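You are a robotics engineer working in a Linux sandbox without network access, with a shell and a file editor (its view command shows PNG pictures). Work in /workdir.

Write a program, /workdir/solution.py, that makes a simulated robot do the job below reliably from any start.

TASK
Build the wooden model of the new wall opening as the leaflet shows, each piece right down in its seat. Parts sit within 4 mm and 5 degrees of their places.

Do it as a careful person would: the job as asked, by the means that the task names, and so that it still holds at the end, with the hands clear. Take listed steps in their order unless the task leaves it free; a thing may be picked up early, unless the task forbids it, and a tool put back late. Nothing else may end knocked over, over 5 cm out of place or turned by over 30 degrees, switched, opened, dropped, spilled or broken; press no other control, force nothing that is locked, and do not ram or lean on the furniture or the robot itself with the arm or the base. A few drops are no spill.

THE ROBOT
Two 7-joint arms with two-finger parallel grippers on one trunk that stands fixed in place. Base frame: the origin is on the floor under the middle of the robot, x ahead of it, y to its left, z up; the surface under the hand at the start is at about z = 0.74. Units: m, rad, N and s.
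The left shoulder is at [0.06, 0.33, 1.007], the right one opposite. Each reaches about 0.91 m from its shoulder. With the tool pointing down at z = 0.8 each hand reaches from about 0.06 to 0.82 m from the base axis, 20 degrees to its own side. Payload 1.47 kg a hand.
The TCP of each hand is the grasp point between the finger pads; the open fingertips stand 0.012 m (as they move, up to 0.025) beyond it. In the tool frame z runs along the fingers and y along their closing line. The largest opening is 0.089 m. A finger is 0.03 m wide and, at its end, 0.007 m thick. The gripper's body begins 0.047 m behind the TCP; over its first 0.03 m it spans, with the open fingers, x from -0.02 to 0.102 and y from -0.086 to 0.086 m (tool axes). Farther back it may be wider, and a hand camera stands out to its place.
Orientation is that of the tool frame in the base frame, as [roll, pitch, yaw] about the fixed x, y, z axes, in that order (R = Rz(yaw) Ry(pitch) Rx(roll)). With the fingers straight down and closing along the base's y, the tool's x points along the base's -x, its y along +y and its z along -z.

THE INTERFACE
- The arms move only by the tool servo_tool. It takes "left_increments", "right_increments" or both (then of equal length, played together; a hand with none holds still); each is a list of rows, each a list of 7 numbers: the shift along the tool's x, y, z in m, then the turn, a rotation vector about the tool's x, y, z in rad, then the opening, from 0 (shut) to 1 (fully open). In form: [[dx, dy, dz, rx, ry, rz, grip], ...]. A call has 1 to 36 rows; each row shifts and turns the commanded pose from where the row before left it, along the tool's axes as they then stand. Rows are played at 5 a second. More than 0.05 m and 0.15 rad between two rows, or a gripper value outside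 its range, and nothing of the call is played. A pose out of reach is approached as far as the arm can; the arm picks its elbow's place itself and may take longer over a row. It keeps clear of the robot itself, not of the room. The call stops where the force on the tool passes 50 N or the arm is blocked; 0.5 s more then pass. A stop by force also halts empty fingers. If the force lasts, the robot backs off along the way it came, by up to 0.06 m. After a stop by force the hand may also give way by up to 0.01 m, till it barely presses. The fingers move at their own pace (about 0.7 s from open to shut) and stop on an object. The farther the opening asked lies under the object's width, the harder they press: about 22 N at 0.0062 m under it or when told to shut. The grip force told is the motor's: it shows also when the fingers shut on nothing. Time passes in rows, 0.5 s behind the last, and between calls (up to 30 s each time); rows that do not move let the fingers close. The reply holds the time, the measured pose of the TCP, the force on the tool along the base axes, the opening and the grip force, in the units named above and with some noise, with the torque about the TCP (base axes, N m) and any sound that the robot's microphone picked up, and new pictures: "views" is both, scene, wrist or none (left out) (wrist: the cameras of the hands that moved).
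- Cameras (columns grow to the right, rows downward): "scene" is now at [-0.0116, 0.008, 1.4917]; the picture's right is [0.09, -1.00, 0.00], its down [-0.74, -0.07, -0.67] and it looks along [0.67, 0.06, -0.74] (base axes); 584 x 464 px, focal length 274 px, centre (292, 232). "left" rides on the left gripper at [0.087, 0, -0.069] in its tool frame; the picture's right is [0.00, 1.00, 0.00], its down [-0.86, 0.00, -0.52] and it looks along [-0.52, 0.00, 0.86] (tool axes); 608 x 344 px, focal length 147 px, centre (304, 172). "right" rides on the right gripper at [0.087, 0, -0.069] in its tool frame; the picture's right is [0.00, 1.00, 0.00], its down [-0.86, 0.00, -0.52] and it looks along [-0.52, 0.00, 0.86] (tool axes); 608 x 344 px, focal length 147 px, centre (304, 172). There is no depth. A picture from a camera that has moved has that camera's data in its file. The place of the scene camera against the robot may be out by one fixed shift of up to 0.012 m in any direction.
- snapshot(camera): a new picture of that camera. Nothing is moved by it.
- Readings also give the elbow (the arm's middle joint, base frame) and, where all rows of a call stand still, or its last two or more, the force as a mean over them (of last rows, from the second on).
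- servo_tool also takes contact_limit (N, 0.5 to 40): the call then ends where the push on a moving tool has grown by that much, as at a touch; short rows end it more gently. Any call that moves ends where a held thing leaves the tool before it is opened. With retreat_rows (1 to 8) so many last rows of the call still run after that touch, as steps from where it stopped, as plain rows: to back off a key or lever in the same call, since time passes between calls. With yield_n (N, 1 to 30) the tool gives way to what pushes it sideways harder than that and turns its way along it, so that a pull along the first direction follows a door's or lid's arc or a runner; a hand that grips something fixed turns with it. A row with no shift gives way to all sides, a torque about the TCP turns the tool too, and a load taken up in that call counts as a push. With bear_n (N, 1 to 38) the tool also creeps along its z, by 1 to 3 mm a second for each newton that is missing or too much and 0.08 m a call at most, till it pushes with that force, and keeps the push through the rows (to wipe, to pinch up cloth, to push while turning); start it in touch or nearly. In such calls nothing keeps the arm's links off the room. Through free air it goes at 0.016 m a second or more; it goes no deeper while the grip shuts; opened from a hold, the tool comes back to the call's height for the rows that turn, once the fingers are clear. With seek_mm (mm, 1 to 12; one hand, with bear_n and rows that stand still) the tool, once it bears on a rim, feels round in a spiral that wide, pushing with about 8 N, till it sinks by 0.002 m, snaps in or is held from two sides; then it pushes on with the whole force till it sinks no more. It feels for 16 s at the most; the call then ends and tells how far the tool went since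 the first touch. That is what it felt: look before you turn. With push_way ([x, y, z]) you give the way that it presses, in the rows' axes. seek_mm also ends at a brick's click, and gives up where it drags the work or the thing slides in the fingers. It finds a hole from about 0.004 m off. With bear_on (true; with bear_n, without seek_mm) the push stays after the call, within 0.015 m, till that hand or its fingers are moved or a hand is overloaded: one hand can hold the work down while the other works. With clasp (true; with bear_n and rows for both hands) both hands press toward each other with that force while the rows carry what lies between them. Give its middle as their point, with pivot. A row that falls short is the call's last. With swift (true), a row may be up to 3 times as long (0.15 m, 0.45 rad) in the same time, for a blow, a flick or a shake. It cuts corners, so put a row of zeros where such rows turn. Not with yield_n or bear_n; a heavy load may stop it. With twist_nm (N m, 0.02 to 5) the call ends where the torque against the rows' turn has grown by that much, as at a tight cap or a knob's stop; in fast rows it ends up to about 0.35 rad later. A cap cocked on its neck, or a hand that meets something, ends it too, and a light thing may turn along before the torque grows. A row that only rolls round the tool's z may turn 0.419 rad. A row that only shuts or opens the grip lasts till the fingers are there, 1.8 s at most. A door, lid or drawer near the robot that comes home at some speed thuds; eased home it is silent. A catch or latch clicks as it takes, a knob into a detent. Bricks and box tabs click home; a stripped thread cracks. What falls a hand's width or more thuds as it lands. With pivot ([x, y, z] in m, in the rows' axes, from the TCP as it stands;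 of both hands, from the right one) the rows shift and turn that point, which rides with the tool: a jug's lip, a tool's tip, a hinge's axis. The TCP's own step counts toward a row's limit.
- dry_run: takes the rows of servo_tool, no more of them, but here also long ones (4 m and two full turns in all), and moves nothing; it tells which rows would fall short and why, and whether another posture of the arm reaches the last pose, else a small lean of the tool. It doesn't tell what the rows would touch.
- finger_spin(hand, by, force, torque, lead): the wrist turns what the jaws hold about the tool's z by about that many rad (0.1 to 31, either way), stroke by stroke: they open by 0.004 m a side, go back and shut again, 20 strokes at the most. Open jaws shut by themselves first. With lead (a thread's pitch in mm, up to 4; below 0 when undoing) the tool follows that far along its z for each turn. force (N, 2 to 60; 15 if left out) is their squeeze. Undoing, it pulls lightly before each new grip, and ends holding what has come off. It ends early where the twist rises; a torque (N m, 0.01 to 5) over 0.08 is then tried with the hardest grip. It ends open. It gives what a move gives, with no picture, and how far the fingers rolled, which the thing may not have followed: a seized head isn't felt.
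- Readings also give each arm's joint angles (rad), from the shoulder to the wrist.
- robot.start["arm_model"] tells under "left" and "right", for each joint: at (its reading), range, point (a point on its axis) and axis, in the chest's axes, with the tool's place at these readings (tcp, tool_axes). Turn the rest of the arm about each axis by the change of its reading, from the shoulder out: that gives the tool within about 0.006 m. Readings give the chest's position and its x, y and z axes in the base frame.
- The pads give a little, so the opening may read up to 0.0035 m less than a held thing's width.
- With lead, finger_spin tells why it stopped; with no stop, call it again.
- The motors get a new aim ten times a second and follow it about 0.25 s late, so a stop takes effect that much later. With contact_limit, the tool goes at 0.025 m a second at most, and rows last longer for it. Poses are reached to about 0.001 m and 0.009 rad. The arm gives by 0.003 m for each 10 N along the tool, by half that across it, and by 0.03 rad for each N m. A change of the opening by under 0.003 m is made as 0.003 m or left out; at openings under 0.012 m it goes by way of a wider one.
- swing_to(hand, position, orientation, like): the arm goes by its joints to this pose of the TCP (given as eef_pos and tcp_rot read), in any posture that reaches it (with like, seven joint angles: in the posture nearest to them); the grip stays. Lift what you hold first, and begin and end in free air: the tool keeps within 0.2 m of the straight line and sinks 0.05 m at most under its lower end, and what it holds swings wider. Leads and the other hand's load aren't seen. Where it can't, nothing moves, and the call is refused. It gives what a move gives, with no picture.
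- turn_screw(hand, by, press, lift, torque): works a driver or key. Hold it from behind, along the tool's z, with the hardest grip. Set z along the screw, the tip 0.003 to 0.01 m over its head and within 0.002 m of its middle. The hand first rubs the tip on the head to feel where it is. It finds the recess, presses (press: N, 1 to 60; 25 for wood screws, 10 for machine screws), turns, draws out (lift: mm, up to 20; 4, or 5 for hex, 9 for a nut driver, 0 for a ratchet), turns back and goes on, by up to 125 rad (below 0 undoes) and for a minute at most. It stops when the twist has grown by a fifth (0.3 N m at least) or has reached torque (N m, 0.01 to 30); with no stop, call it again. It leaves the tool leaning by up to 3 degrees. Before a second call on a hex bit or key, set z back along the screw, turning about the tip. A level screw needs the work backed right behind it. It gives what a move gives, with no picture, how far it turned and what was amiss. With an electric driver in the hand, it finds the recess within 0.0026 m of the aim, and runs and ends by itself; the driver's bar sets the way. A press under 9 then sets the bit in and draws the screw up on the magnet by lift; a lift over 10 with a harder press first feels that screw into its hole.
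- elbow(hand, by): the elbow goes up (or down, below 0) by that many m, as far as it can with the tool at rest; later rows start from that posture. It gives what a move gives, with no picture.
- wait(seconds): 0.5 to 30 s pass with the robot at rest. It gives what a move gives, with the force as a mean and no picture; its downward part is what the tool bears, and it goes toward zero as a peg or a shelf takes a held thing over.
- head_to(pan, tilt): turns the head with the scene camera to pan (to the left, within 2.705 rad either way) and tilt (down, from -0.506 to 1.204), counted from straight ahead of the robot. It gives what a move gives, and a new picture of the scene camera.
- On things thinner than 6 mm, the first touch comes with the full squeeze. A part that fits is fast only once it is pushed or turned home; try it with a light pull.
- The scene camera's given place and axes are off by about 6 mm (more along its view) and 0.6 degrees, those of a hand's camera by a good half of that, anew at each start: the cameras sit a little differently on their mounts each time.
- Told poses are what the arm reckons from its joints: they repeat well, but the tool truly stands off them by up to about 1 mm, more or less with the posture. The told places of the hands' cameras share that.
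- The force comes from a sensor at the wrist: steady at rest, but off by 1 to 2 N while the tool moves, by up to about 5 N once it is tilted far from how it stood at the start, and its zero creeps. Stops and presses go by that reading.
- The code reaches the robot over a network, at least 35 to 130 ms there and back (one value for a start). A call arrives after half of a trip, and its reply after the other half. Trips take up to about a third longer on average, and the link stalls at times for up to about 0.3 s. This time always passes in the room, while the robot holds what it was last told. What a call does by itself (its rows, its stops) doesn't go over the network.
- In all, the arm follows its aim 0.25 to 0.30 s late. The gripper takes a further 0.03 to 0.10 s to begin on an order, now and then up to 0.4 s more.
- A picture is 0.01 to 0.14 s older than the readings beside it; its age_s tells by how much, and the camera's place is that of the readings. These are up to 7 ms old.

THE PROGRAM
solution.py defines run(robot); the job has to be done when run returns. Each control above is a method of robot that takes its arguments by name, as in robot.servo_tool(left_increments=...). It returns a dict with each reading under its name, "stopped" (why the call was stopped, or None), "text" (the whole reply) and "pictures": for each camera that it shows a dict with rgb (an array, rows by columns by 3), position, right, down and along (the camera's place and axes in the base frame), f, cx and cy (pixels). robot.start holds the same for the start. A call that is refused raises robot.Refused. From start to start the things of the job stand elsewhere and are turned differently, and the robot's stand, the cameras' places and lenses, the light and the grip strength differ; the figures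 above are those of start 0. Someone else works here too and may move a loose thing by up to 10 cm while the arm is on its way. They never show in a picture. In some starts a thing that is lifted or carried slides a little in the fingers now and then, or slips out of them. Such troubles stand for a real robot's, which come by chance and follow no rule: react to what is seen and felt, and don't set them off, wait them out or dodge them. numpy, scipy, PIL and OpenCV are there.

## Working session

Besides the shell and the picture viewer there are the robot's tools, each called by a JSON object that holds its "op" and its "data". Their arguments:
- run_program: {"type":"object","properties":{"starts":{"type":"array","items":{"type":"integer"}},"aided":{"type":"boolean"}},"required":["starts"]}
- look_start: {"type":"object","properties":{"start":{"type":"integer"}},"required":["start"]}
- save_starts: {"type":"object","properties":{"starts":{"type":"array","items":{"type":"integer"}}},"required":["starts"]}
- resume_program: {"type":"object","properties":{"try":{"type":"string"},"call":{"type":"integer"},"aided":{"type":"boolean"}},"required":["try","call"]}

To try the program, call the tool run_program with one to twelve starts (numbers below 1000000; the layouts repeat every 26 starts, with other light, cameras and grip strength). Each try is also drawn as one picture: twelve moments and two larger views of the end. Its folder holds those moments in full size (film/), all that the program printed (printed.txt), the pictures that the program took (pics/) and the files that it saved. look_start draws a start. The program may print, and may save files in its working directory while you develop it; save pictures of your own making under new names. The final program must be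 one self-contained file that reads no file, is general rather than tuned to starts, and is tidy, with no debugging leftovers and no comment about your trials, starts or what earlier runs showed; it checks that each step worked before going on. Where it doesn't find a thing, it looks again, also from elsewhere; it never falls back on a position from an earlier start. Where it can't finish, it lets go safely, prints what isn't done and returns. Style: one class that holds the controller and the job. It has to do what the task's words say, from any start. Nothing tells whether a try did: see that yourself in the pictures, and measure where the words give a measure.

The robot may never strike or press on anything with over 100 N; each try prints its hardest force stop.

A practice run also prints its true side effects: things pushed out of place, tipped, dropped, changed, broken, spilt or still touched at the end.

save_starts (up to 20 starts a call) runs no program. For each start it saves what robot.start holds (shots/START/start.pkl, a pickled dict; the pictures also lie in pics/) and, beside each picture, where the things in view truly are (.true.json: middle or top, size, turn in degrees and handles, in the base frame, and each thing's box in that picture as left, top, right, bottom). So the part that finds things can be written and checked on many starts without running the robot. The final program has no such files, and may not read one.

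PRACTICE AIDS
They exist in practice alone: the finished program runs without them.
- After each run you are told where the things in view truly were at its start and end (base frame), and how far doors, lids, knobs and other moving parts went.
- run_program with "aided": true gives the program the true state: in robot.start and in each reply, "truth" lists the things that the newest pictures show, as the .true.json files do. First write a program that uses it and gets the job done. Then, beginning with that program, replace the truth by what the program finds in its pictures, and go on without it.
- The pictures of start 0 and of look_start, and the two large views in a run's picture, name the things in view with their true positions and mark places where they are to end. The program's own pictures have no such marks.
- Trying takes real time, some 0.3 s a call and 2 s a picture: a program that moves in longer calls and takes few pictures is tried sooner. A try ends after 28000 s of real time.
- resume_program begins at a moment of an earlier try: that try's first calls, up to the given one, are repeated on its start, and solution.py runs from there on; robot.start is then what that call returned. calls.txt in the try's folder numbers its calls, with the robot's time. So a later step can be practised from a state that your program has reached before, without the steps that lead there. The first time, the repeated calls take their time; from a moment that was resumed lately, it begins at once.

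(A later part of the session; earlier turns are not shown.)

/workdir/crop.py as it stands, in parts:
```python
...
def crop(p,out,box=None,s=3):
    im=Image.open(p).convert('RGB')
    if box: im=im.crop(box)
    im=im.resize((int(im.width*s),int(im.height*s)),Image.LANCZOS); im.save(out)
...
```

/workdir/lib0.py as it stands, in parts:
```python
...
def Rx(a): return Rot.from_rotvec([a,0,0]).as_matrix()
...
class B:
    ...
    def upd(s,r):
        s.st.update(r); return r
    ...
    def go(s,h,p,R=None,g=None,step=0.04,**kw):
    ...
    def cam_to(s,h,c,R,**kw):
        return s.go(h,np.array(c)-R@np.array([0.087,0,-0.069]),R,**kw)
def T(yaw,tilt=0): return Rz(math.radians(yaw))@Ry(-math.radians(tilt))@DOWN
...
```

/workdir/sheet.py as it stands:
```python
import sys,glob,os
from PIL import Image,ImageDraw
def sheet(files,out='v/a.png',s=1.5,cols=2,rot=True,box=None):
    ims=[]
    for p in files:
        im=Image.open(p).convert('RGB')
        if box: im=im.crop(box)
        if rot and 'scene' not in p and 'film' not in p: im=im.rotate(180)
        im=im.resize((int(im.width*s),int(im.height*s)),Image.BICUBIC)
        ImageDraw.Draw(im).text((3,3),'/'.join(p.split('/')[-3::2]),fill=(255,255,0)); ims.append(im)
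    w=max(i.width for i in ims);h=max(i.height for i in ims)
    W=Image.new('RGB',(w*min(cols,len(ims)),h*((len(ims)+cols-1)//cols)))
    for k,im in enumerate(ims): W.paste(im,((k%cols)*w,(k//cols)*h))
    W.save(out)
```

```bash
cd /workdir; grep -v "'name'" runs/006_start9/printed.txt | cut -c1-230; grep -o "centre': [^}]*" runs/006_start9/printed.txt | grep 0.34, | cut -c1-110; tail -1 runs/006_start9/printed.txt | cut -c1-500; python3 - <<'E'
from sheet import *
f=sorted(glob.glob('runs/006_start9/pics/*.png'))[3:]
print(f)
sheet(f[:6],'v/a.png',s=1,cols=3)
E
```

```text
left [0.3 0.5 1.1] err [ 0.0005 -0.0007  0.0005] [-0.001 -0.     0.002] None [-0.2, 0.2, -0.5] 3.6
right [ 0.45 -0.2   1.08] err [ 0.      0.     -0.0011] [-0.002  0.001 -0.001] None [0.4, 0.0, -0.1] 6.8
right [ 0.6835 -0.069   1.015 ] err [ 0.     -0.0006  0.0021] [-0.003 -0.004  0.004] None [-0.2, -0.2, 0.8] 8.7
   q [0.559, 0.855, -0.567, 0.731, 0.588, 1.614, -1.463] open 0.0889 ff 0.1 F [-0.2, -0.2, 0.8] T [0.03, -0.02, -0.01]
right [ 0.6835 -0.059   0.955 ] err [-0.0003  0.0004 -0.0012] [ 0.006 -0.    -0.003] None [-0.1, -0.3, -0.2] 9.9
   q [0.665, 0.838, -0.618, 0.979, 0.632, 1.429, -1.52] open 0.0889 ff 0.1 F [-0.1, -0.3, -0.2] T [0.02, -0.01, -0.01]
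   q [0.665, 0.838, -0.616, 0.979, 0.632, 1.428, -1.522] open 0.0258 ff 23.0 F [1.4, -0.1, 0.0] T [0.23, -0.03, -0.04]
   q [0.665, 0.838, -0.616, 0.979, 0.632, 1.428, -1.522] open 0.0258 ff 22.2 F [0.9, -0.4, 0.2] T [0.07, 0.22, 0.16]
right [ 0.6835 -0.059   0.958 ] err [-0.0002  0.0005 -0.0042] [ 0.003  0.002 -0.002] None [0.4, -0.2, -7.1] 14.1
   q [0.663, 0.841, -0.614, 0.97, 0.628, 1.435, -1.518] open 0.0258 ff 22.5 F [0.4, -0.2, -7.1] T [0.23, -0.02, 0.0]
   q [0.663, 0.843, -0.616, 0.967, 0.627, 1.438, -1.517] open 0.0258 ff 23.4 F [-1.9, -1.3, -10.6] T [0.15, -0.08, -0.02]
right [ 0.6835 -0.059   0.961 ] err [ 0.0006 -0.0005 -0.0056] [-0.004  0.003 -0.004] None [-0.5, 0.3, -17.5] 16.4
   q [0.658, 0.846, -0.614, 0.955, 0.621, 1.445, -1.51] open 0.0258 ff 22.6 F [-0.5, 0.3, -17.5] T [0.01, 0.03, -0.13]
   q [0.66, 0.846, -0.616, 0.956, 0.621, 1.443, -1.51] open 0.0258 ff 22.6 F [-0.7, 0.2, -18.2] T [0.07, -0.18, -0.08]
right [ 0.6835 -0.059   0.965 ] err [ 0.001  -0.0011  0.0048] [ 0.001 -0.005  0.001] None [0.6, -1.1, -21.8] 19.2
   q [0.646, 0.84, -0.609, 0.923, 0.616, 1.47, -1.506] open 0.0258 ff 23.2 F [0.6, -1.1, -21.8] T [0.18, -0.75, 0.02]
   q [0.639, 0.85, -0.606, 0.902, 0.618, 1.485, -1.499] open 0.0258 ff 22.2 F [0.0, 0.1, -20.5] T [0.07, -0.61, 0.0]
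right [ 0.6835 -0.059   0.985 ] err [-0.0009  0.      0.0045] [ 0.     0.004 -0.001] None [0.0, -0.4, -20.9] 22.4
   q [0.616, 0.848, -0.599, 0.84, 0.609, 1.538, -1.478] open 0.0258 ff 23.3 F [0.0, -0.4, -20.9] T [0.06, -0.61, -0.01]
   q [0.616, 0.848, -0.597, 0.836, 0.609, 1.539, -1.477] open 0.0258 ff 23.0 F [0.0, -0.2, -20.6] T [0.09, -0.62, 0.01]
right [ 0.6035 -0.059   0.985 ] err [-0.0023 -0.0013 -0.0001] [-0.015  0.002  0.009] None [-0.2, -0.3, -20.4] 26.3
   q [1.101, 0.471, -0.848, 1.564, 0.494, 1.166, -0.913] open 0.0258 ff 23.1 F [-0.2, -0.3, -20.4] T [-0.29, -0.55, 0.0]
time_s: 26.3
left_eef_pos: [0.3008, 0.499, 1.1004]
left_tcp_rot: [-3.141, 0.0, -3.14]
left_wrist_force: [-0.3, 0.3, -0.3]
left_torque: [-0.03, -0.05, 0.0]
left_opening: 0.0889
left_finger_force: 0.1
left_joint angles: [0.927, -1.175, -0.702, 2.124, -0.705, 1.979, -2.855]
left_elbow: [-0.0661, 0.554, 1.1572]
right_eef_pos: [0.6012, -0.0603, 0.9849]
right_tcp_rot: [3.136, -0.161, 1.068]
right_wrist_force: [-0.2, -0.3, -20.4]
right_torque: [-0.29, -0.55, 0.0]
right_opening: 0.0258
right_finger_force: 23.1
right_joint angles: [1.101, 0.471, -0.848, 1.564, 0.494, 1.166, -0.913]
right_elbow: [0.169, -0.2022, 1.2518]
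right joints allow a turn about the tool's z of: [4.189, -2.269]
chest position: [0.0003, -0.0001, 1.0069]
chest axes: [[1.0, 0.0, -0.0004], [0.0, 1.0, 0.0], [0.0004, 0.0, 1.0]]
head pan, tilt: [-0.012, 0.878]
right [ 0.6035 -0.059   0.955 ] err [-0.0003  0.0009  0.0005] [ 0.003  0.007 -0.003] None [0.5, 0.3, -18.3] 28.3
   q [1.084, 0.494, -0.817, 1.613, 0.534, 1.096, -0.93] open 0.0258 ff 22.7 F [0.5, 0.3, -18.3] T [-0.41, -0.21, 0.01]
right [ 0.6035 -0.059   0.955 ] err [ 0.003   0.0008 -0.0016] [ 0.012 -0.019  0.003] None [-0.1, 0.1, -0.1] 30.6
   q [1.084, 0.489, -0.812, 1.632, 0.538, 1.058, -0.946] open 0.0889 ff 0.0 F [-0.1, 0.1, -0.1] T [-0.01, -0.02, 0.0]
right [ 0.6035 -0.059   1.055 ] err [-0.0006 -0.0005  0.0006] [ 0.001 -0.002 -0.007] None [0.1, -0.4, 0.3] 31.9
   q [1.059, 0.45, -0.855, 1.382, 0.469, 1.34, -0.857] open 0.0889 ff 0.1 F [0.1, -0.4, 0.3] T [0.04, 0.02, 0.02]
centre': [0.614, -0.065, 0.859], 'size': [0.34, 0.164, 0.238], 'yaw': -85.0, 'tilt': 0, 'foot_top_z': [0.74, 0
centre': [0.614, -0.065, 0.859], 'size': [0.34, 0.164, 0.238], 'yaw': -85.0, 'tilt': 0, 'foot_top_z': [0.74, 0
centre': [0.614, -0.065, 0.859], 'size': [0.34, 0.164, 0.238], 'yaw': -85.0, 'tilt': 0, 'foot_top_z': [0.74, 0
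centre': [0.614, -0.065, 0.859], 'size': [0.34, 0.164, 0.238], 'yaw': -85.0, 'tilt': 0, 'foot_top_z': [0.74, 0
centre': [0.614, -0.065, 0.859], 'size': [0.34, 0.164, 0.238], 'yaw': -85.0, 'tilt': 0, 'foot_top_z': [0.74, 0
centre': [0.614, -0.065, 0.859], 'size': [0.34, 0.164, 0.238], 'yaw': -85.0, 'tilt': 0, 'foot_top_z': [0.74, 0
centre': [0.616, -0.066, 0.86], 'size': [0.34, 0.164, 0.238], 'yaw': -85.0, 'tilt': 0, 'foot_top_z': [0.74, 0.
centre': [0.616, -0.066, 0.86], 'size': [0.34, 0.164, 0.238], 'yaw': -85.0, 'tilt': 1, 'foot_top_z': [0.74, 0.
centre': [0.617, -0.066, 0.873], 'size': [0.34, 0.164, 0.238], 'yaw': -85.0, 'tilt': 1, 'foot_top_z': [0.752, 
centre': [0.616, -0.065, 0.874], 'size': [0.34, 0.164, 0.238], 'yaw': -85.0, 'tilt': 1, 'foot_top_z': [0.753, 
centre': [0.615, -0.065, 0.893], 'size': [0.34, 0.164, 0.238], 'yaw': -85.0, 'tilt': 1, 'foot_top_z': [0.773, 
centre': [0.614, -0.065, 0.894], 'size': [0.34, 0.164, 0.238], 'yaw': -85.0, 'tilt': 1, 'foot_top_z': [0.774, 
centre': [0.541, -0.029, 0.888], 'size': [0.34, 0.164, 0.238], 'yaw': -119.0, 'tilt': 1, 'foot_top_z': [0.766,
centre': [0.543, -0.024, 0.859], 'size': [0.34, 0.164, 0.238], 'yaw': -120.0, 'tilt': 0, 'foot_top_z': [0.74, 
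centre': [0.544, -0.025, 0.859], 'size': [0.34, 0.164, 0.238], 'yaw': -120.0, 'tilt': 0, 'foot_top_z': [0.74, 
centre': [0.544, -0.025, 0.859], 'size': [0.34, 0.164, 0.238], 'yaw': -120.0, 'tilt': 0, 'foot_top_z': [0.74, 
centre': [0.544, -0.025, 0.859], 'size': [0.34, 0.164, 0.238], 'yaw': -120.0, 'tilt': 0, 'foot_top_z': [0.74, 
centre': [0.682, -0.34, 0.849], 'size': [0.01, 0.018, 0.21], 'yaw': -97.0, 'tilt': 0, 'foot_top_z': [0.744, 0.
{'stopped': None, 'text': 'right hand would fall short: row 1 (row 1: the arm is stretched; short by 0.402 m and 0.0 rad; no clear posture reaches the last pose from here)', 'right hand would fall short': 'row 1 (row 1: the arm is stretched; short by 0.402 m and 0.0 rad; no clear posture reaches the last pose from here)', 'truth': [{'name': 'model floor and wall', 'centre': [0.544, -0.025, 0.859], 'size': [0.34, 0.164, 0.238], 'yaw': -120.0, 'tilt': 0, 'foot_top_z': [0.74, 0.978]}, {'name': 'lon
['runs/006_start9/pics/004_right.png', 'runs/006_start9/pics/004_scene.png', 'runs/006_start9/pics/005_right.png', 'runs/006_start9/pics/005_scene.png', 'runs/006_start9/pics/018_right.png', 'runs/006_start9/pics/018_scene.png', 'runs/006_start9/pics/021_right.png', 'runs/006_start9/pics/021_scene.png']
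```

View /workdir/v/a.png

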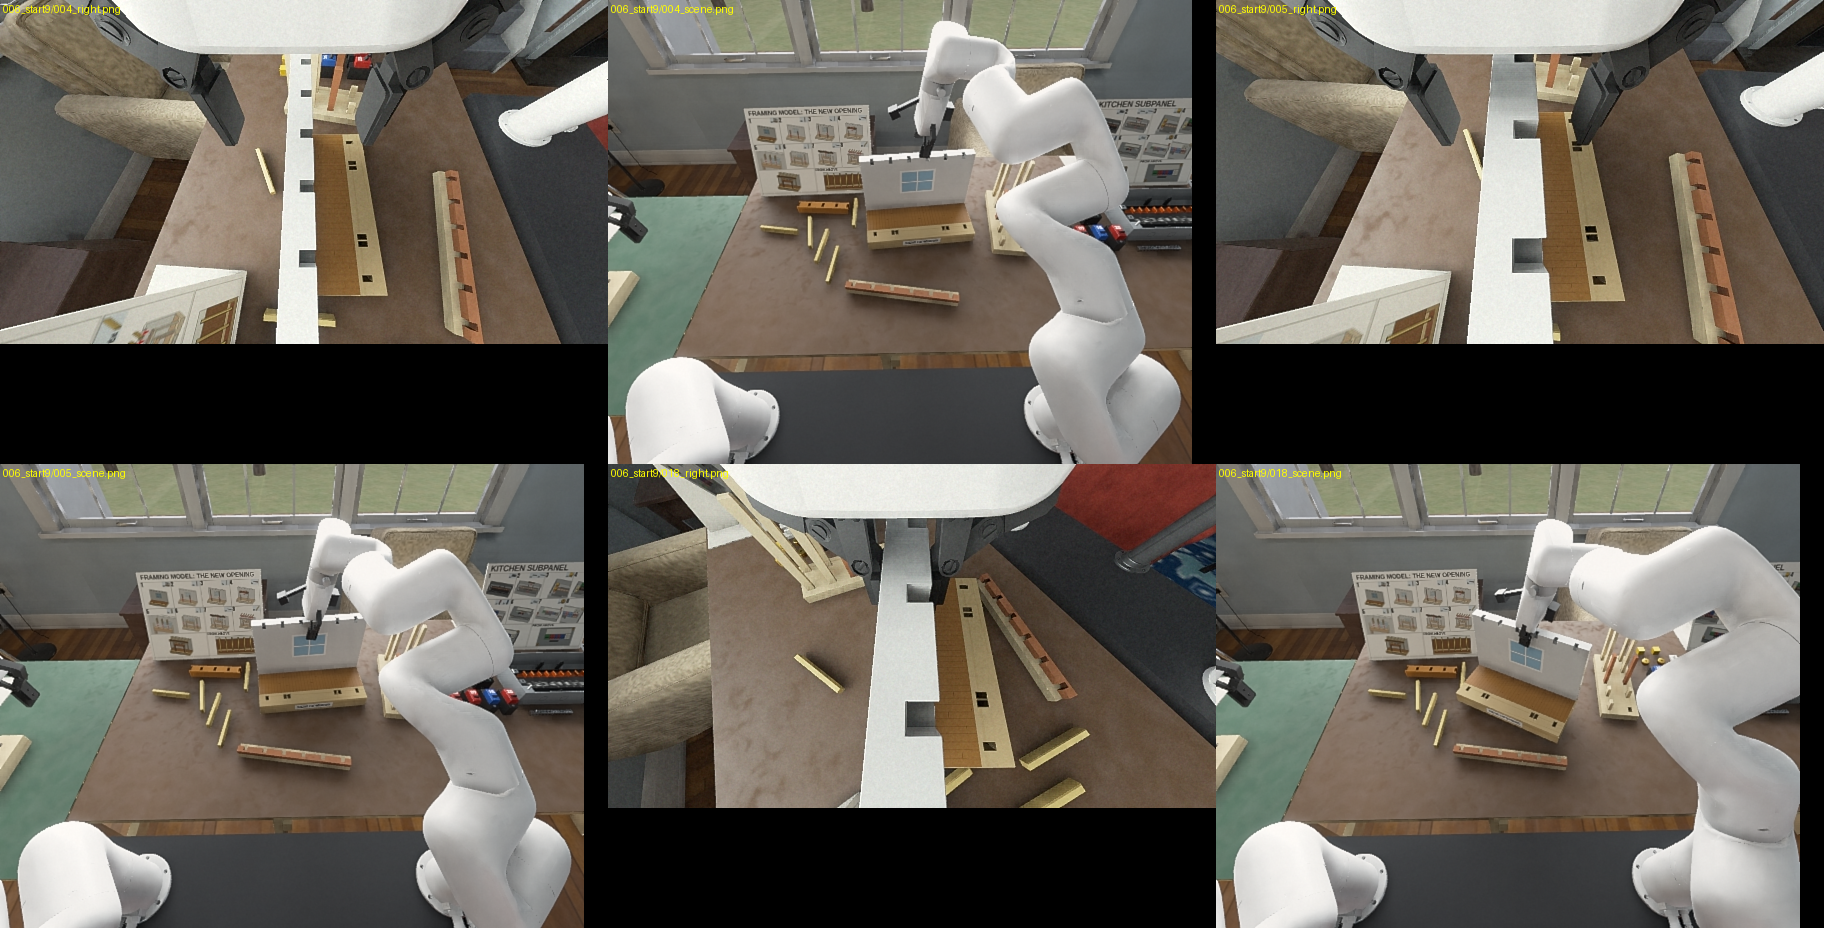

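```bash
cd /workdir; cat >> lib0.py <<'E'
def show(b,r,h):
    print('   q',r[h+'_joint angles'],'open',r[h+'_opening'],'F',r[h+'_wrist_force'],'T',r[h+'_torque'])
def swing(b,h,p,R,**kw):
    r=b.upd(b.r.swing_to(hand=h,position=[float(x) for x in p],orientation=[float(x) for x in Rot.from_matrix(R).as_euler('xyz')],**kw))
    print('swing',h,r[h+'_eef_pos'],r['stopped'],r['time_s']);show(b,r,h);return r
def grip(b,h,g):
    b.g[h]=g
    r=b.upd(b.r.servo_tool(**{h+'_increments':[[0,0,0,0,0,0,g]]}));show(b,r,h);return r
def frame(x,z):
    x=np.array(x,float);z=np.array(z,float);z/=np.linalg.norm(z);x-=z*(x@z);x/=np.linalg.norm(x)
    return np.stack([x,np.cross(z,x),z],1)
E
cat lib0.py > solution.py; cat >> solution.py <<'E'
def run(robot):
    b=B(robot)
    V=dict(views='wrist')
    h='left'
    RR=frame([0.86,-0.52,0],[0.52,0.86,0])
    CAM=np.array([0.087,0,-0.069])
    swing(b,'right',np.array([0.47,-0.2,1.15])-RR@CAM,RR)
    for p,yaw,zs in (([0.482,-0.013,0.757],92,(1.04,1.15,1.26)),([0.696,0.32,0.757],80,(1.1,1.2)),([0.509,0.307,0.757],62,(1.1,1.2))):
        p=np.array(p);R=T(yaw)
        b.go(h,[0.45,0.25,1.05],R,g=0.7)
        b.go(h,p+[0,0,0.08],R);b.go(h,p,R,**V);grip(b,h,0)
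        b.go(h,p+[0,0,0.1],R,**V);show(b,b.upd(robot.wait(seconds=1)),h)
        b.go(h,[0.47,0.25,1.15],T(90))
        RL=Rx(-math.pi/2)@T(90)
        show(b,b.go(h,[0.47,0.1,1.15],RL),h)
        for z in zs:
            b.cam_to('right',[0.47,-0.01,z],RR,**V)
        b.cam_to('right',[0.53,-0.01,zs[0]],RR,**V)
        b.cam_to('right',[0.47,-0.2,1.15],RR)
        b.go(h,[0.47,0.25,1.15],T(90))
        b.go(h,p+[0,0,0.1],R);b.go(h,p,R);grip(b,h,0.7);b.go(h,p+[0,0,0.2],R)
E
```

```text
(no output)
```

{"op": "run_program", "data": {"starts": [0]}}

```text
start 0: the program ran to its end; ended at 110 s after 53 calls; force stops 4, the hardest at 76 N; side effects: none; picture: runs/007_start0/film.png
truly, at the start (base frame, m): model floor and wall middle [0.637, -0.01, 0.859], turned -90.0 degrees; long model stud middle [0.729, -0.341, 0.849], turned -101.0 degrees; long model stud middle [0.742, -0.278, 0.849], turned -101.0 degrees; long model stud middle [0.674, -0.33, 0.849], turned -101.0 degrees; long model stud middle [0.687, -0.267, 0.849], turned -101.0 degrees; model jack stud middle [0.619, -0.319, 0.814], turned -101.0 degrees; model jack stud middle [0.632, -0.256, 0.814], turned -101.0 degrees; short model stud middle [0.564, -0.308, 0.771], turned -101.0 degrees; short model stud middle [0.577, -0.246, 0.771], turned -101.0 degrees; short model stud middle [0.522, -0.235, 0.771], turned -101.0 degrees; model header middle [0.696, 0.32, 0.754], turned -100.0 degrees; model top plate middle [0.482, -0.013, 0.756], turned -88.0 degrees; model joist middle [0.362, 0.039, 0.751], turned -15.0 degrees; model joist middle [0.403, 0.289, 0.751], turned 22.0 degrees; model joist middle [0.551, 0.508, 0.751], turned -136.0 degrees; model joist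 middle [0.509, 0.307, 0.751], turned -28.0 degrees
truly, at the end (base frame, m): model floor and wall middle [0.637, -0.01, 0.859], turned -90.0 degrees; long model stud middle [0.674, -0.33, 0.849], turned -101.0 degrees; model jack stud middle [0.619, -0.319, 0.814], turned -101.0 degrees; model jack stud middle [0.632, -0.256, 0.814], turned -101.0 degrees; short model stud middle [0.564, -0.308, 0.771], turned -101.0 degrees; short model stud middle [0.577, -0.246, 0.771], turned -101.0 degrees; short model stud middle [0.522, -0.235, 0.771], turned -101.0 degrees; model header middle [0.618, 0.046, 0.792], turned -47.0 degrees; model top plate middle [0.483, -0.008, 0.756], turned -88.0 degrees; model joist middle [0.362, 0.039, 0.751], turned -15.0 degrees; model joist middle [0.403, 0.289, 0.751], turned 22.0 degrees; model joist middle [0.551, 0.508, 0.751], turned -136.0 degrees; model joist middle [0.549, 0.376, 0.751], turned -28.0 degrees; model joist middle [0.595, 0.291, 0.751], turned -16.0 degrees; leaflet middle [0.859, 0.348, 0.873], turned -88.0 degrees
76] [-0.     0.009 -0.001] stopped in row 3 (left hand): the force on the tool passed its limit at 53 N (the readings are from after the stop); the commanded pose is now the measured one [-1.1, -0.6, 2.9] 73.7
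   q [0.147, 0.817, -0.175, 1.456, 0.162, 0.894, -1.822] open 0.0621 F [-0.2, 0.0, -0.4] T [-0.01, -0.03, -0.01]
left [0.696 0.32  0.957] err [-0.0001 -0.0002 -0.0005] [0.    0.002 0.   ] None [-0.1, -0.2, -0.5] 76.7
left [0.45 0.25 1.05] err [-0.0012  0.0013 -0.0004] [-0.002 -0.003 -0.002] None [0.2, -0.5, 0.0] 78.7
left [0.509 0.307 0.837] err [0.0009 0.     0.0013] [-0.004  0.    -0.002] None [0.3, -0.5, 0.0] 80.6
left [0.509 0.307 0.757] err [ 0.0003 -0.0012  0.0035] [ 0.005 -0.001 -0.001] None [-3.9, -1.0, 10.2] 81.9
   q [0.229, 0.309, -0.171, 2.32, 0.106, 0.518, -2.086] open 0.0099 F [-6.0, 1.4, 19.6] T [-0.09, 0.28, -0.12]
left [0.509 0.307 0.857] err [-0.0021 -0.0006 -0.0095] [ 0.001  0.001 -0.001] None [0.2, 0.0, -0.3] 85.0
   q [0.239, 0.103, -0.187, 2.29, 0.028, 0.75, -2.026] open 0.0099 F [0.0, -0.1, -0.5] T [0.01, 0.0, -0.01]
left [0.47 0.25 1.15] err [ 0.0001 -0.002  -0.0002] [ 0.001  0.001 -0.004] None [0.1, -0.2, -0.8] 88.8
left [0.47 0.1  1.15] err [ 0.0011  0.0002 -0.0007] [0.004 0.    0.004] None [2.7, -1.5, 1.8] 92.3
   q [0.349, -0.143, -0.374, 2.255, 1.515, 1.555, -2.122] open 0.0099 F [2.7, -1.5, 1.8] T [0.3, 0.01, -0.41]
right [0.4313 0.0941 1.1   ] err [ 0.0001 -0.0005 -0.0002] [-0.001  0.003 -0.001] None [0.6, -3.8, 0.8] 94.5
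right [0.4313 0.0941 1.2   ] err [-0.0007  0.0003  0.    ] [ 0.001 -0.006  0.001] None [0.6, -3.7, 0.8] 96.5
right [0.4913 0.0941 1.1   ] err [-0.0205  0.0179  0.0116] [ 0.004 -0.049  0.036] None [-26.7, 6.3, 15.4] 97.8
right [ 0.4313 -0.0959  1.15  ] err [ 0.0141 -0.0161 -0.0097] [-0.004  0.053 -0.034] None [0.8, -3.2, 0.5] 99.8
left [0.47 0.25 1.15] err [-0.0003  0.      0.0005] [-0.002 -0.004 -0.   ] None [-0.3, -0.2, -0.4] 103.3
left [0.509 0.307 0.857] err [-0.0009  0.0002 -0.0008] [0.001 0.001 0.001] None [-0.2, -0.3, -0.6] 105.5
left [0.509 0.307 0.757] err [0.0043 0.0011 0.0571] [ 0.01  -0.004  0.003] stopped in row 3 (left hand): the force on the tool passed its limit at 51 N (the readings are from after the stop); the commanded pose is now the measured one [-0.9, 0.0, 0.8] 106.7
   q [0.213, 0.19, -0.161, 2.295, 0.03, 0.654, -2.025] open 0.0621 F [-0.1, 0.0, -0.4] T [-0.01, -0.01, -0.01]
left [0.509 0.307 0.957] err [-0.0008  0.     -0.0001] [ 0.002 -0.007  0.003] None [0.1, 0.1, -0.5] 109.5
```

```bash
cd /workdir; cut -c1-170 runs/007_start0/printed.txt | head -48; python3 - <<'E'
from sheet import *
f=sorted(glob.glob('runs/007_start0/pics/*.png'))[3:]
print(len(f))
sheet(f[:15],'v/a.png',s=1,cols=3)
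E
```

```text
swing right [0.4311, -0.096, 1.1504] None 4.0
   q [0.012, -0.714, 0.206, 2.709, 2.026, 0.986, -0.522] open 0.0888 F [0.3, -3.8, 0.8] T [-0.1, 0.04, 0.36]
left [0.45 0.25 1.05] err [ 0.0003 -0.0001 -0.0008] [-0.005 -0.001 -0.003] None [0.2, -0.1, -0.3] 7.4
left [ 0.482 -0.013  0.837] err [ 0.      0.0007 -0.0003] [ 0.005 -0.001 -0.003] None [0.2, 0.1, -0.2] 9.8
left [ 0.482 -0.013  0.757] err [-0.0001  0.0011  0.0038] [0.004 0.004 0.007] stopped in row 2 (left hand): the force on the tool passed its limit at 50 N (the readings a
   q [0.653, 0.539, 0.03, 1.929, -0.026, 0.677, -0.829] open 0.032 F [-0.2, 0.7, 6.6] T [0.0, -0.17, 0.0]
left [ 0.482 -0.013  0.857] err [-0.0014  0.0006 -0.0041] [-0.     0.004 -0.   ] None [-0.2, -0.1, -1.1] 14.1
   q [0.637, 0.372, 0.049, 1.901, -0.021, 0.873, -0.84] open 0.032 F [-0.1, -0.1, -1.0] T [0.02, -0.01, -0.01]
left [0.47 0.25 1.15] err [ 0.0009  0.0003 -0.001 ] [ 0.003  0.006 -0.007] None [0.2, 0.1, -1.7] 18.2
left [0.47 0.1  1.15] err [0.0012 0.0002 0.0012] [-0.002 -0.003  0.005] None [2.5, -2.0, 1.7] 21.6
   q [0.445, -0.147, -0.463, 2.255, 1.511, 1.545, -2.126] open 0.032 F [2.5, -2.0, 1.7] T [0.4, -0.01, -0.39]
right [0.4313 0.0941 1.04  ] err [-0.0008  0.0005 -0.0001] [-0.001  0.003 -0.   ] None [0.6, -3.4, 1.0] 23.6
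right [0.4313 0.0941 1.15  ] err [ 0.0005 -0.0006 -0.0017] [-0.001 -0.005 -0.001] None [0.4, -3.5, 1.0] 25.6
right [0.4313 0.0941 1.26  ] err [ 0.0012 -0.0058 -0.0621] [-0.042  0.072 -0.005] stopped in row 3 (right hand): the arm was blocked (hand on the other arm); the commande
right [0.4913 0.0941 1.04  ] err [-0.0337  0.0195  0.0712] [ 0.018 -0.071  0.049] stopped in row 5 (left hand): the force on the tool passed its limit at 76 N (the readin
right [ 0.4313 -0.0959  1.15  ] err [-0.0008 -0.0006  0.0023] [0.003 0.006 0.003] None [0.7, -3.5, 0.7] 31.6
left [0.47 0.25 1.15] err [0.     0.0012 0.0008] [-0.002  0.004  0.004] None [-0.1, 0.0, -1.0] 35.0
left [ 0.482 -0.013  0.857] err [-0.0014 -0.0006 -0.0012] [-0.     0.002 -0.005] None [-0.3, -0.2, -1.4] 37.7
left [ 0.482 -0.013  0.757] err [ 0.0011 -0.0012  0.0079] [-0.002 -0.002  0.002] None [-1.7, 1.3, 12.7] 39.0
   q [0.621, 0.539, 0.066, 1.932, -0.056, 0.672, -0.812] open 0.0623 F [-0.1, -0.1, -0.2] T [0.01, -0.01, 0.0]
left [ 0.482 -0.013  0.957] err [-0.0008  0.0009 -0.0071] [-0.002 -0.002  0.003] None [-0.3, -0.3, 0.0] 42.6
left [0.45 0.25 1.05] err [ 0.0008  0.     -0.0002] [0.    0.001 0.003] None [0.0, -0.1, 0.0] 44.8
left [0.696 0.32  0.837] err [ 0.0005 -0.0008  0.0013] [ 0.002  0.    -0.006] None [-0.2, -0.1, -0.2] 48.0
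left [0.696 0.32  0.757] err [0.0012 0.0008 0.0035] [0.    0.    0.003] None [-1.4, 0.5, 4.9] 49.2
   q [0.15, 0.82, -0.18, 1.452, 0.169, 0.885, -1.827] open 0.0281 F [-3.8, 0.0, 13.0] T [0.02, 0.28, -0.02]
left [0.696 0.32  0.857] err [-0.001  -0.0015 -0.0067] [-0.    -0.001 -0.002] None [0.0, -0.4, -0.6] 52.4
   q [0.18, 0.689, -0.222, 1.419, 0.162, 1.054, -1.82] open 0.0281 F [0.0, -0.3, -0.7] T [0.04, 0.0, 0.0]
left [0.47 0.25 1.15] err [-0.0003  0.0004 -0.0003] [ 0.004 -0.001 -0.001] None [0.5, 0.0, -0.9] 56.6
left [0.47 0.1  1.15] err [ 0.0002 -0.0001 -0.0001] [-0.001  0.003  0.002] None [2.7, -1.2, 2.0] 60.8
   q [0.447, -0.147, -0.464, 2.257, 1.51, 1.546, -2.121] open 0.0281 F [2.7, -1.2, 2.0] T [0.42, 0.0, -0.4]
right [0.4313 0.0941 1.1   ] err [ 0.003  -0.0055  0.0027] [ 0.015 -0.001 -0.016] None [-3.0, -16.6, 5.9] 62.5
right [0.4313 0.0941 1.2   ] err [-0.0017  0.0067 -0.0099] [-0.02   0.018  0.008] None [0.5, -2.5, -12.6] 63.7
right [0.4913 0.0941 1.1   ] err [-0.0253  0.0203  0.0227] [ 0.008 -0.051  0.038] None [-41.1, 2.6, 12.9] 64.9
right [ 0.4313 -0.0959  1.15  ] err [ 0.0422  0.0952 -0.027 ] [ 0.002  0.01  -0.013] stopped in row 3 (left hand): the held thing left the tool; the commanded pose is now
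left [0.47 0.25 1.15] err [0.0003 0.0006 0.0003] [ 0.002  0.001 -0.   ] None [0.0, -0.2, 0.3] 69.7
left [0.696 0.32  0.857] err [ 0.0008 -0.0021  0.0001] [-0.002 -0.001  0.   ] None [-0.1, -0.5, 0.3] 72.3
left [0.696 0.32  0.757] err [-0.002   0.0005  0.0076] [-0.     0.009 -0.001] stopped in row 3 (left hand): the force on the tool passed its limit at 53 N (the readings a
   q [0.147, 0.817, -0.175, 1.456, 0.162, 0.894, -1.822] open 0.0621 F [-0.2, 0.0, -0.4] T [-0.01, -0.03, -0.01]
left [0.696 0.32  0.957] err [-0.0001 -0.0002 -0.0005] [0.    0.002 0.   ] None [-0.1, -0.2, -0.5] 76.7
left [0.45 0.25 1.05] err [-0.0012  0.0013 -0.0004] [-0.002 -0.003 -0.002] None [0.2, -0.5, 0.0] 78.7
left [0.509 0.307 0.837] err [0.0009 0.     0.0013] [-0.004  0.    -0.002] None [0.3, -0.5, 0.0] 80.6
left [0.509 0.307 0.757] err [ 0.0003 -0.0012  0.0035] [ 0.005 -0.001 -0.001] None [-3.9, -1.0, 10.2] 81.9
   q [0.229, 0.309, -0.171, 2.32, 0.106, 0.518, -2.086] open 0.0099 F [-6.0, 1.4, 19.6] T [-0.09, 0.28, -0.12]
left [0.509 0.307 0.857] err [-0.0021 -0.0006 -0.0095] [ 0.001  0.001 -0.001] None [0.2, 0.0, -0.3] 85.0
   q [0.239, 0.103, -0.187, 2.29, 0.028, 0.75, -2.026] open 0.0099 F [0.0, -0.1, -0.5] T [0.01, 0.0, -0.01]
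left [0.47 0.25 1.15] err [ 0.0001 -0.002  -0.0002] [ 0.001  0.001 -0.004] None [0.1, -0.2, -0.8] 88.8
left [0.47 0.1  1.15] err [ 0.0011  0.0002 -0.0007] [0.004 0.    0.004] None [2.7, -1.5, 1.8] 92.3
   q [0.349, -0.143, -0.374, 2.255, 1.515, 1.555, -2.122] open 0.0099 F [2.7, -1.5, 1.8] T [0.3, 0.01, -0.41]
16
```

View /workdir/v/a.png

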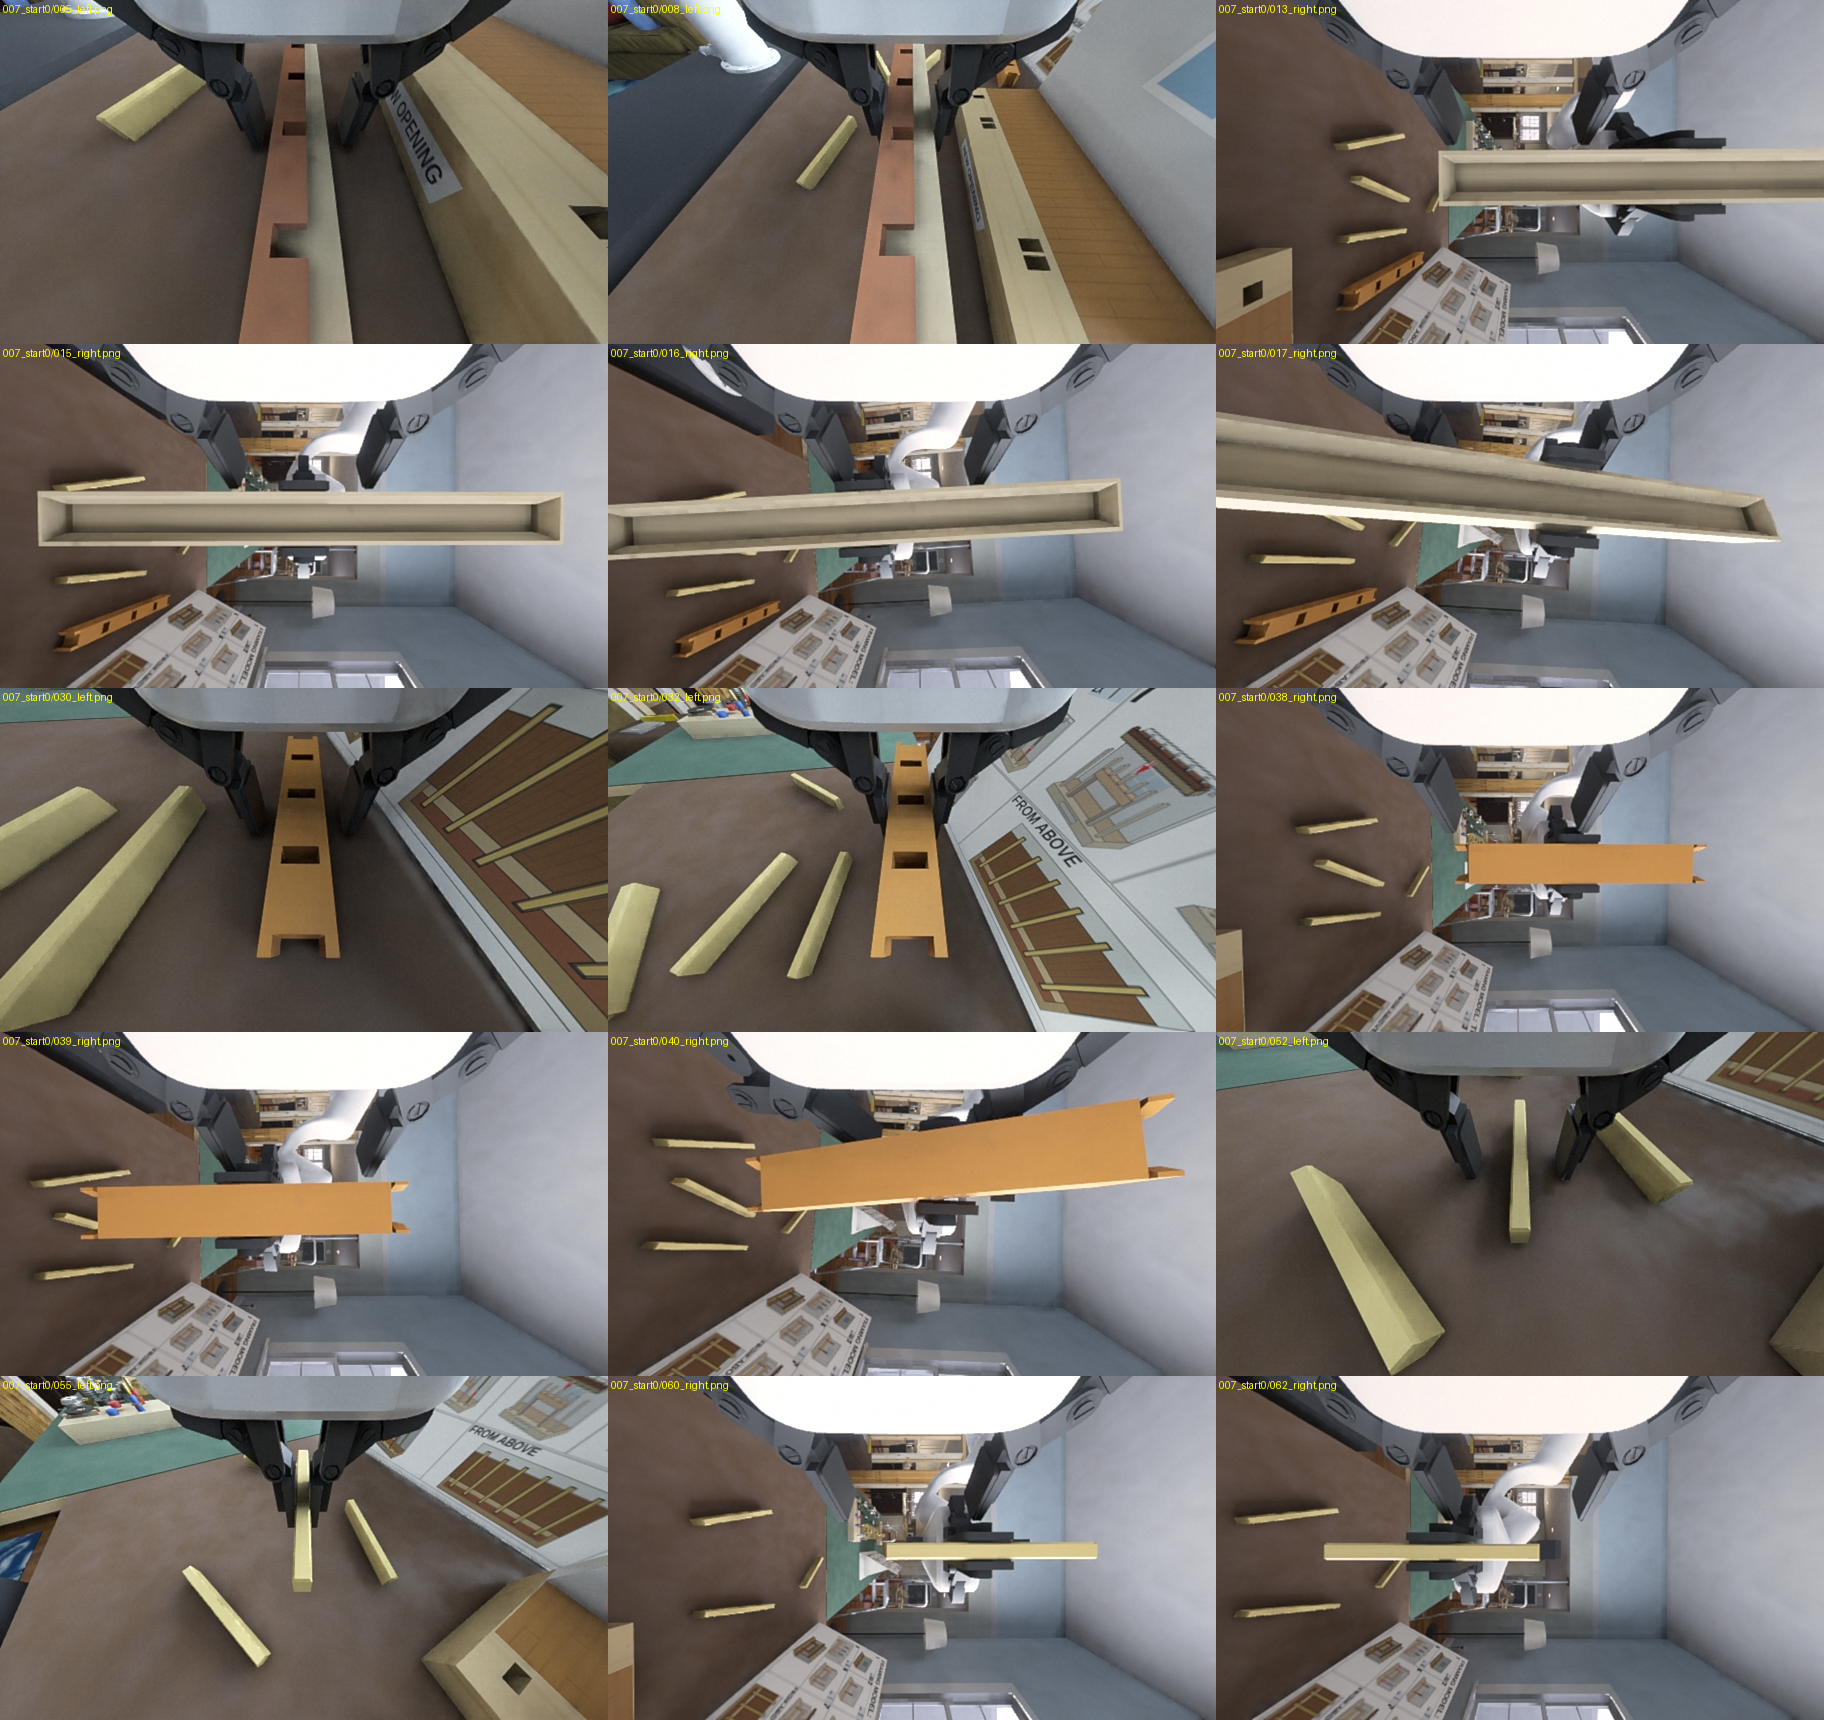

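```bash
cd /workdir
cat > rect.py <<'E'
import json,numpy as np,cv2
from PIL import Image
def load(p):
    c=json.load(open(p[:-4]+'.json'));c={k:(np.array(v) if isinstance(v,list) else v) for k,v in c.items()};c['rgb']=np.array(Image.open(p).convert('RGB'));return c
def proj(c,P):
    d=P-c['position'];z=d@c['along'];return np.stack([c['cx']+c['f']*(d@c['right'])/z,c['cy']+c['f']*(d@c['down'])/z],-1)
def rect(c,o,ex,ey,xr,yr,res=0.0002,grid=0.01):
    xs=np.arange(xr[0],xr[1],res);ys=np.arange(yr[1],yr[0],-res)
    P=np.array(o)+xs[None,:,None]*np.array(ex)+ys[:,None,None]*np.array(ey)
    uv=(proj(c,P)-0.5).astype(np.float32)
    im=cv2.remap(c['rgb'],uv[...,0],uv[...,1],cv2.INTER_CUBIC)
    for k in range(int(np.ceil(xr[0]/grid)),int(xr[1]/grid)+1):
        u=int(round((k*grid-xr[0])/res));cv2.line(im,(u,0),(u,8),(255,0,0));cv2.putText(im,str(int(round(k*grid*1000))),(u-8,20),0,0.33,(255,0,0))
    for k in range(int(np.ceil(yr[0]/grid)),int(yr[1]/grid)+1):
        v=int(round((yr[1]-k*grid)/res));cv2.line(im,(0,v),(8,v),(255,0,0));cv2.putText(im,str(int(round(k*grid*1000))),(10,v+3),0,0.33,(255,0,0))
    return im
E
python3 - <<'E'
from rect import *
ims=[]
for n in ('008','010'):
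    ims.append(rect(load(f'runs/005_start0/pics/{n}_left.png'),[0.637,-0.01,0.778],[0,-1,0],[1,0,0],(-0.18,0.18),(-0.09,-0.02)))
ims.append(rect(load(f'runs/005_start0/pics/016_left.png'),[0.637,-0.01,0.978],[0,-1,0],[1,0,0],(-0.18,0.18),(0.045,0.09)))
a=np.radians(-88);ex=[np.cos(a),np.sin(a),0];ey=[-np.sin(a),np.cos(a),0]
ims.append(rect(load(f'runs/005_start0/pics/010_left.png'),[0.482,-0.013,0.773],ex,ey,(-0.18,0.18),(-0.025,0.025)))
ims.append(rect(load(f'runs/007_start0/pics/015_right.png'),[0.47,0.08,1.15],[0,0,1],[1,0,0],(-0.18,0.18),(-0.025,0.025)))
Image.fromarray(np.vstack(ims)).save('v/a.png')
E
```

```text
(no output)
```

View /workdir/v/a.png

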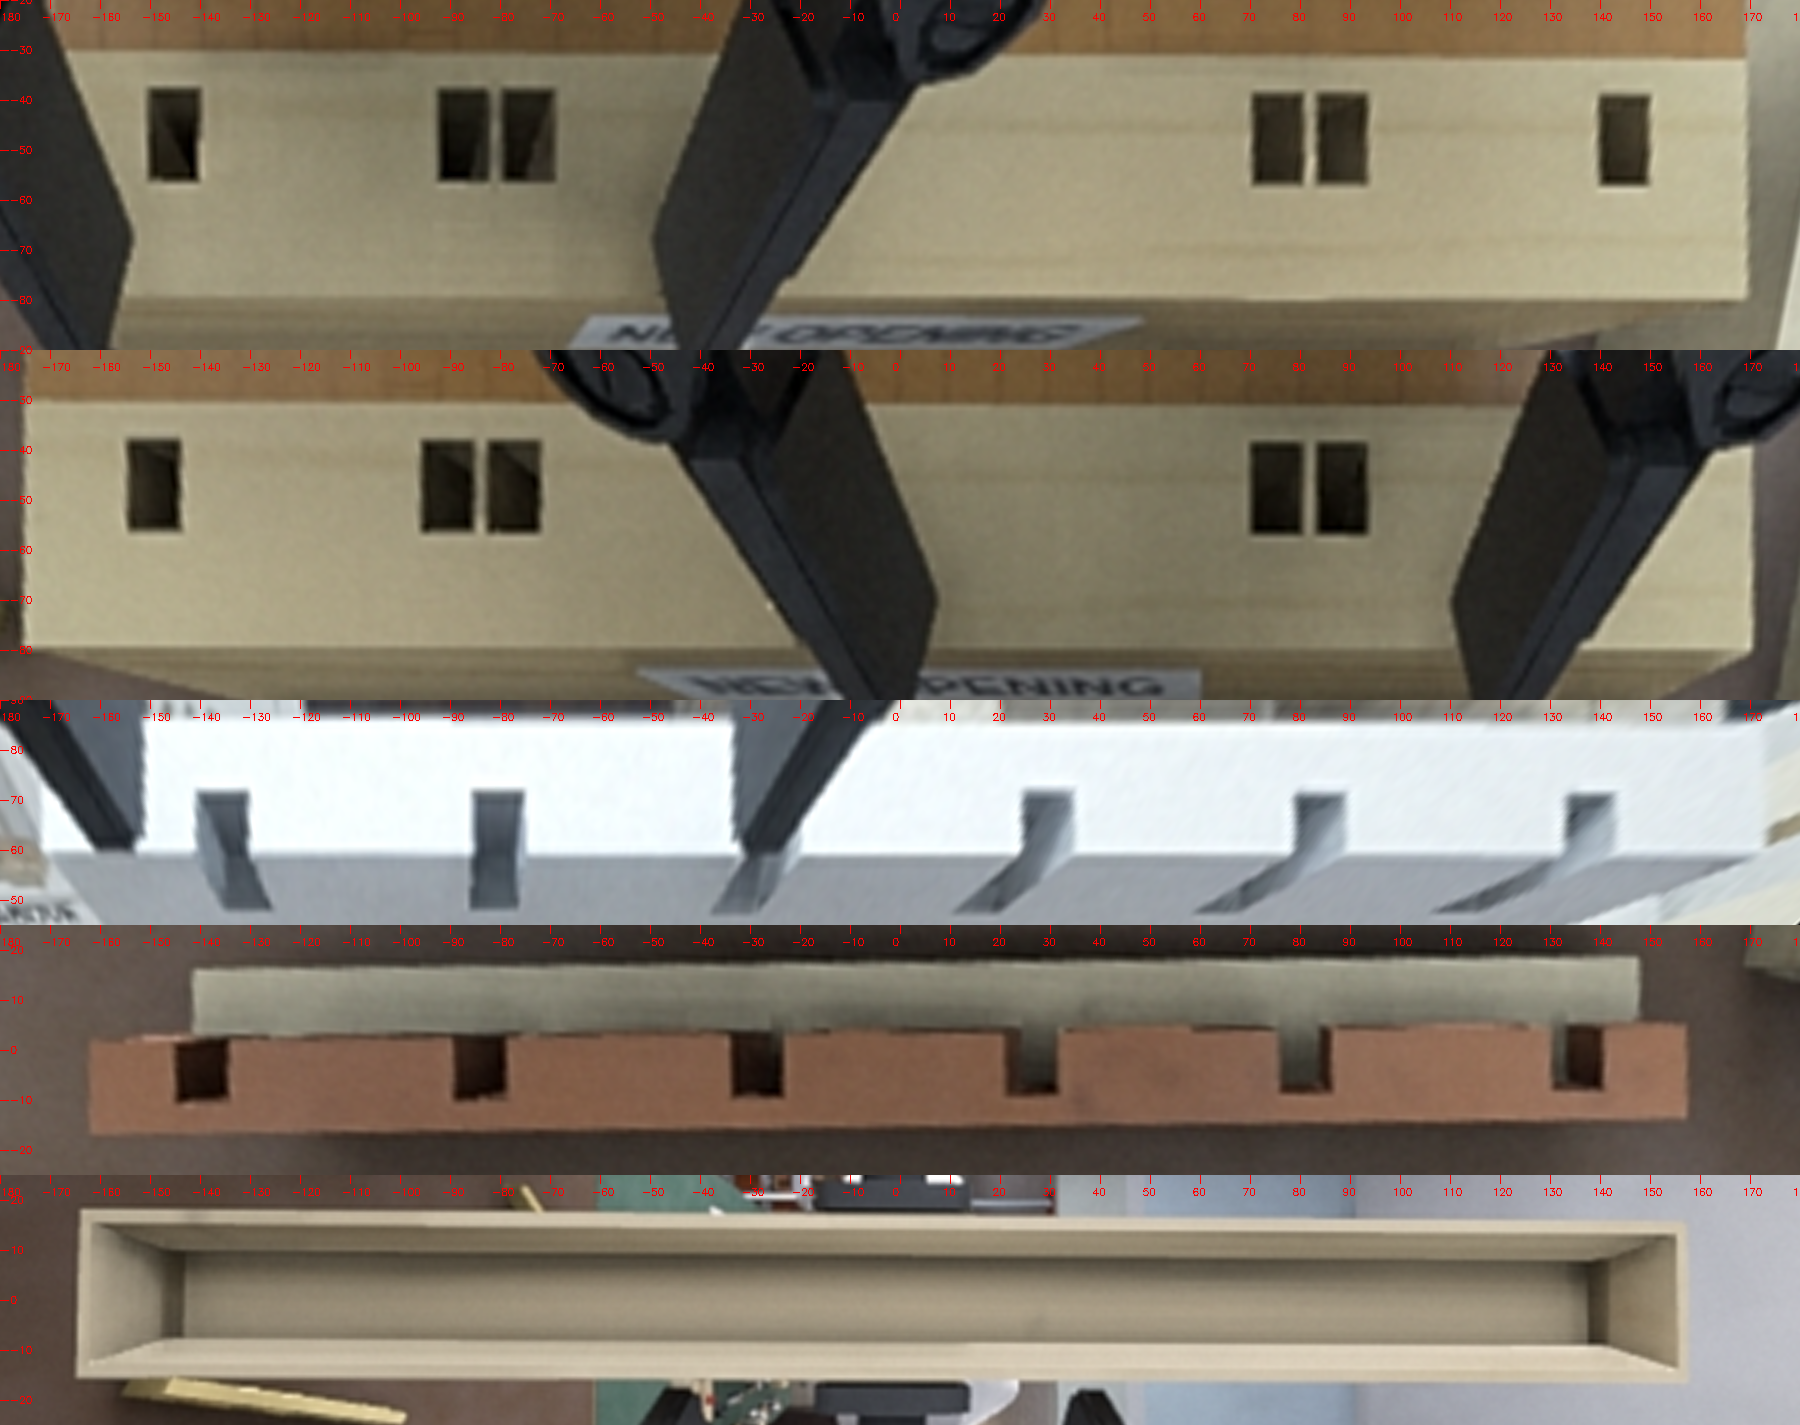

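```bash
cd /workdir; python3 - <<'E'
from PIL import Image
L=[('005_start0/pics/006_left',(430,120,608,260)),('007_start0/pics/052_left',(60,110,360,344)),('007_start0/pics/040_right',(470,50,608,160)),('007_start0/pics/030_left',(230,130,380,290)),('007_start0/pics/055_left',(240,100,360,230)),('007_start0/pics/060_right',(440,150,510,200))]
W=Image.new('RGB',(1800,1000))
for k,(p,b) in enumerate(L):
    im=Image.open(f'runs/{p}.png').rotate(180).crop(b);s=min(600/im.width,500/im.height)
    W.paste(im.resize((int(im.width*s),int(im.height*s)),Image.BICUBIC),((k%3)*600,(k//3)*500))
W.save('v/a.png')
E
```

```text
(no output)
```

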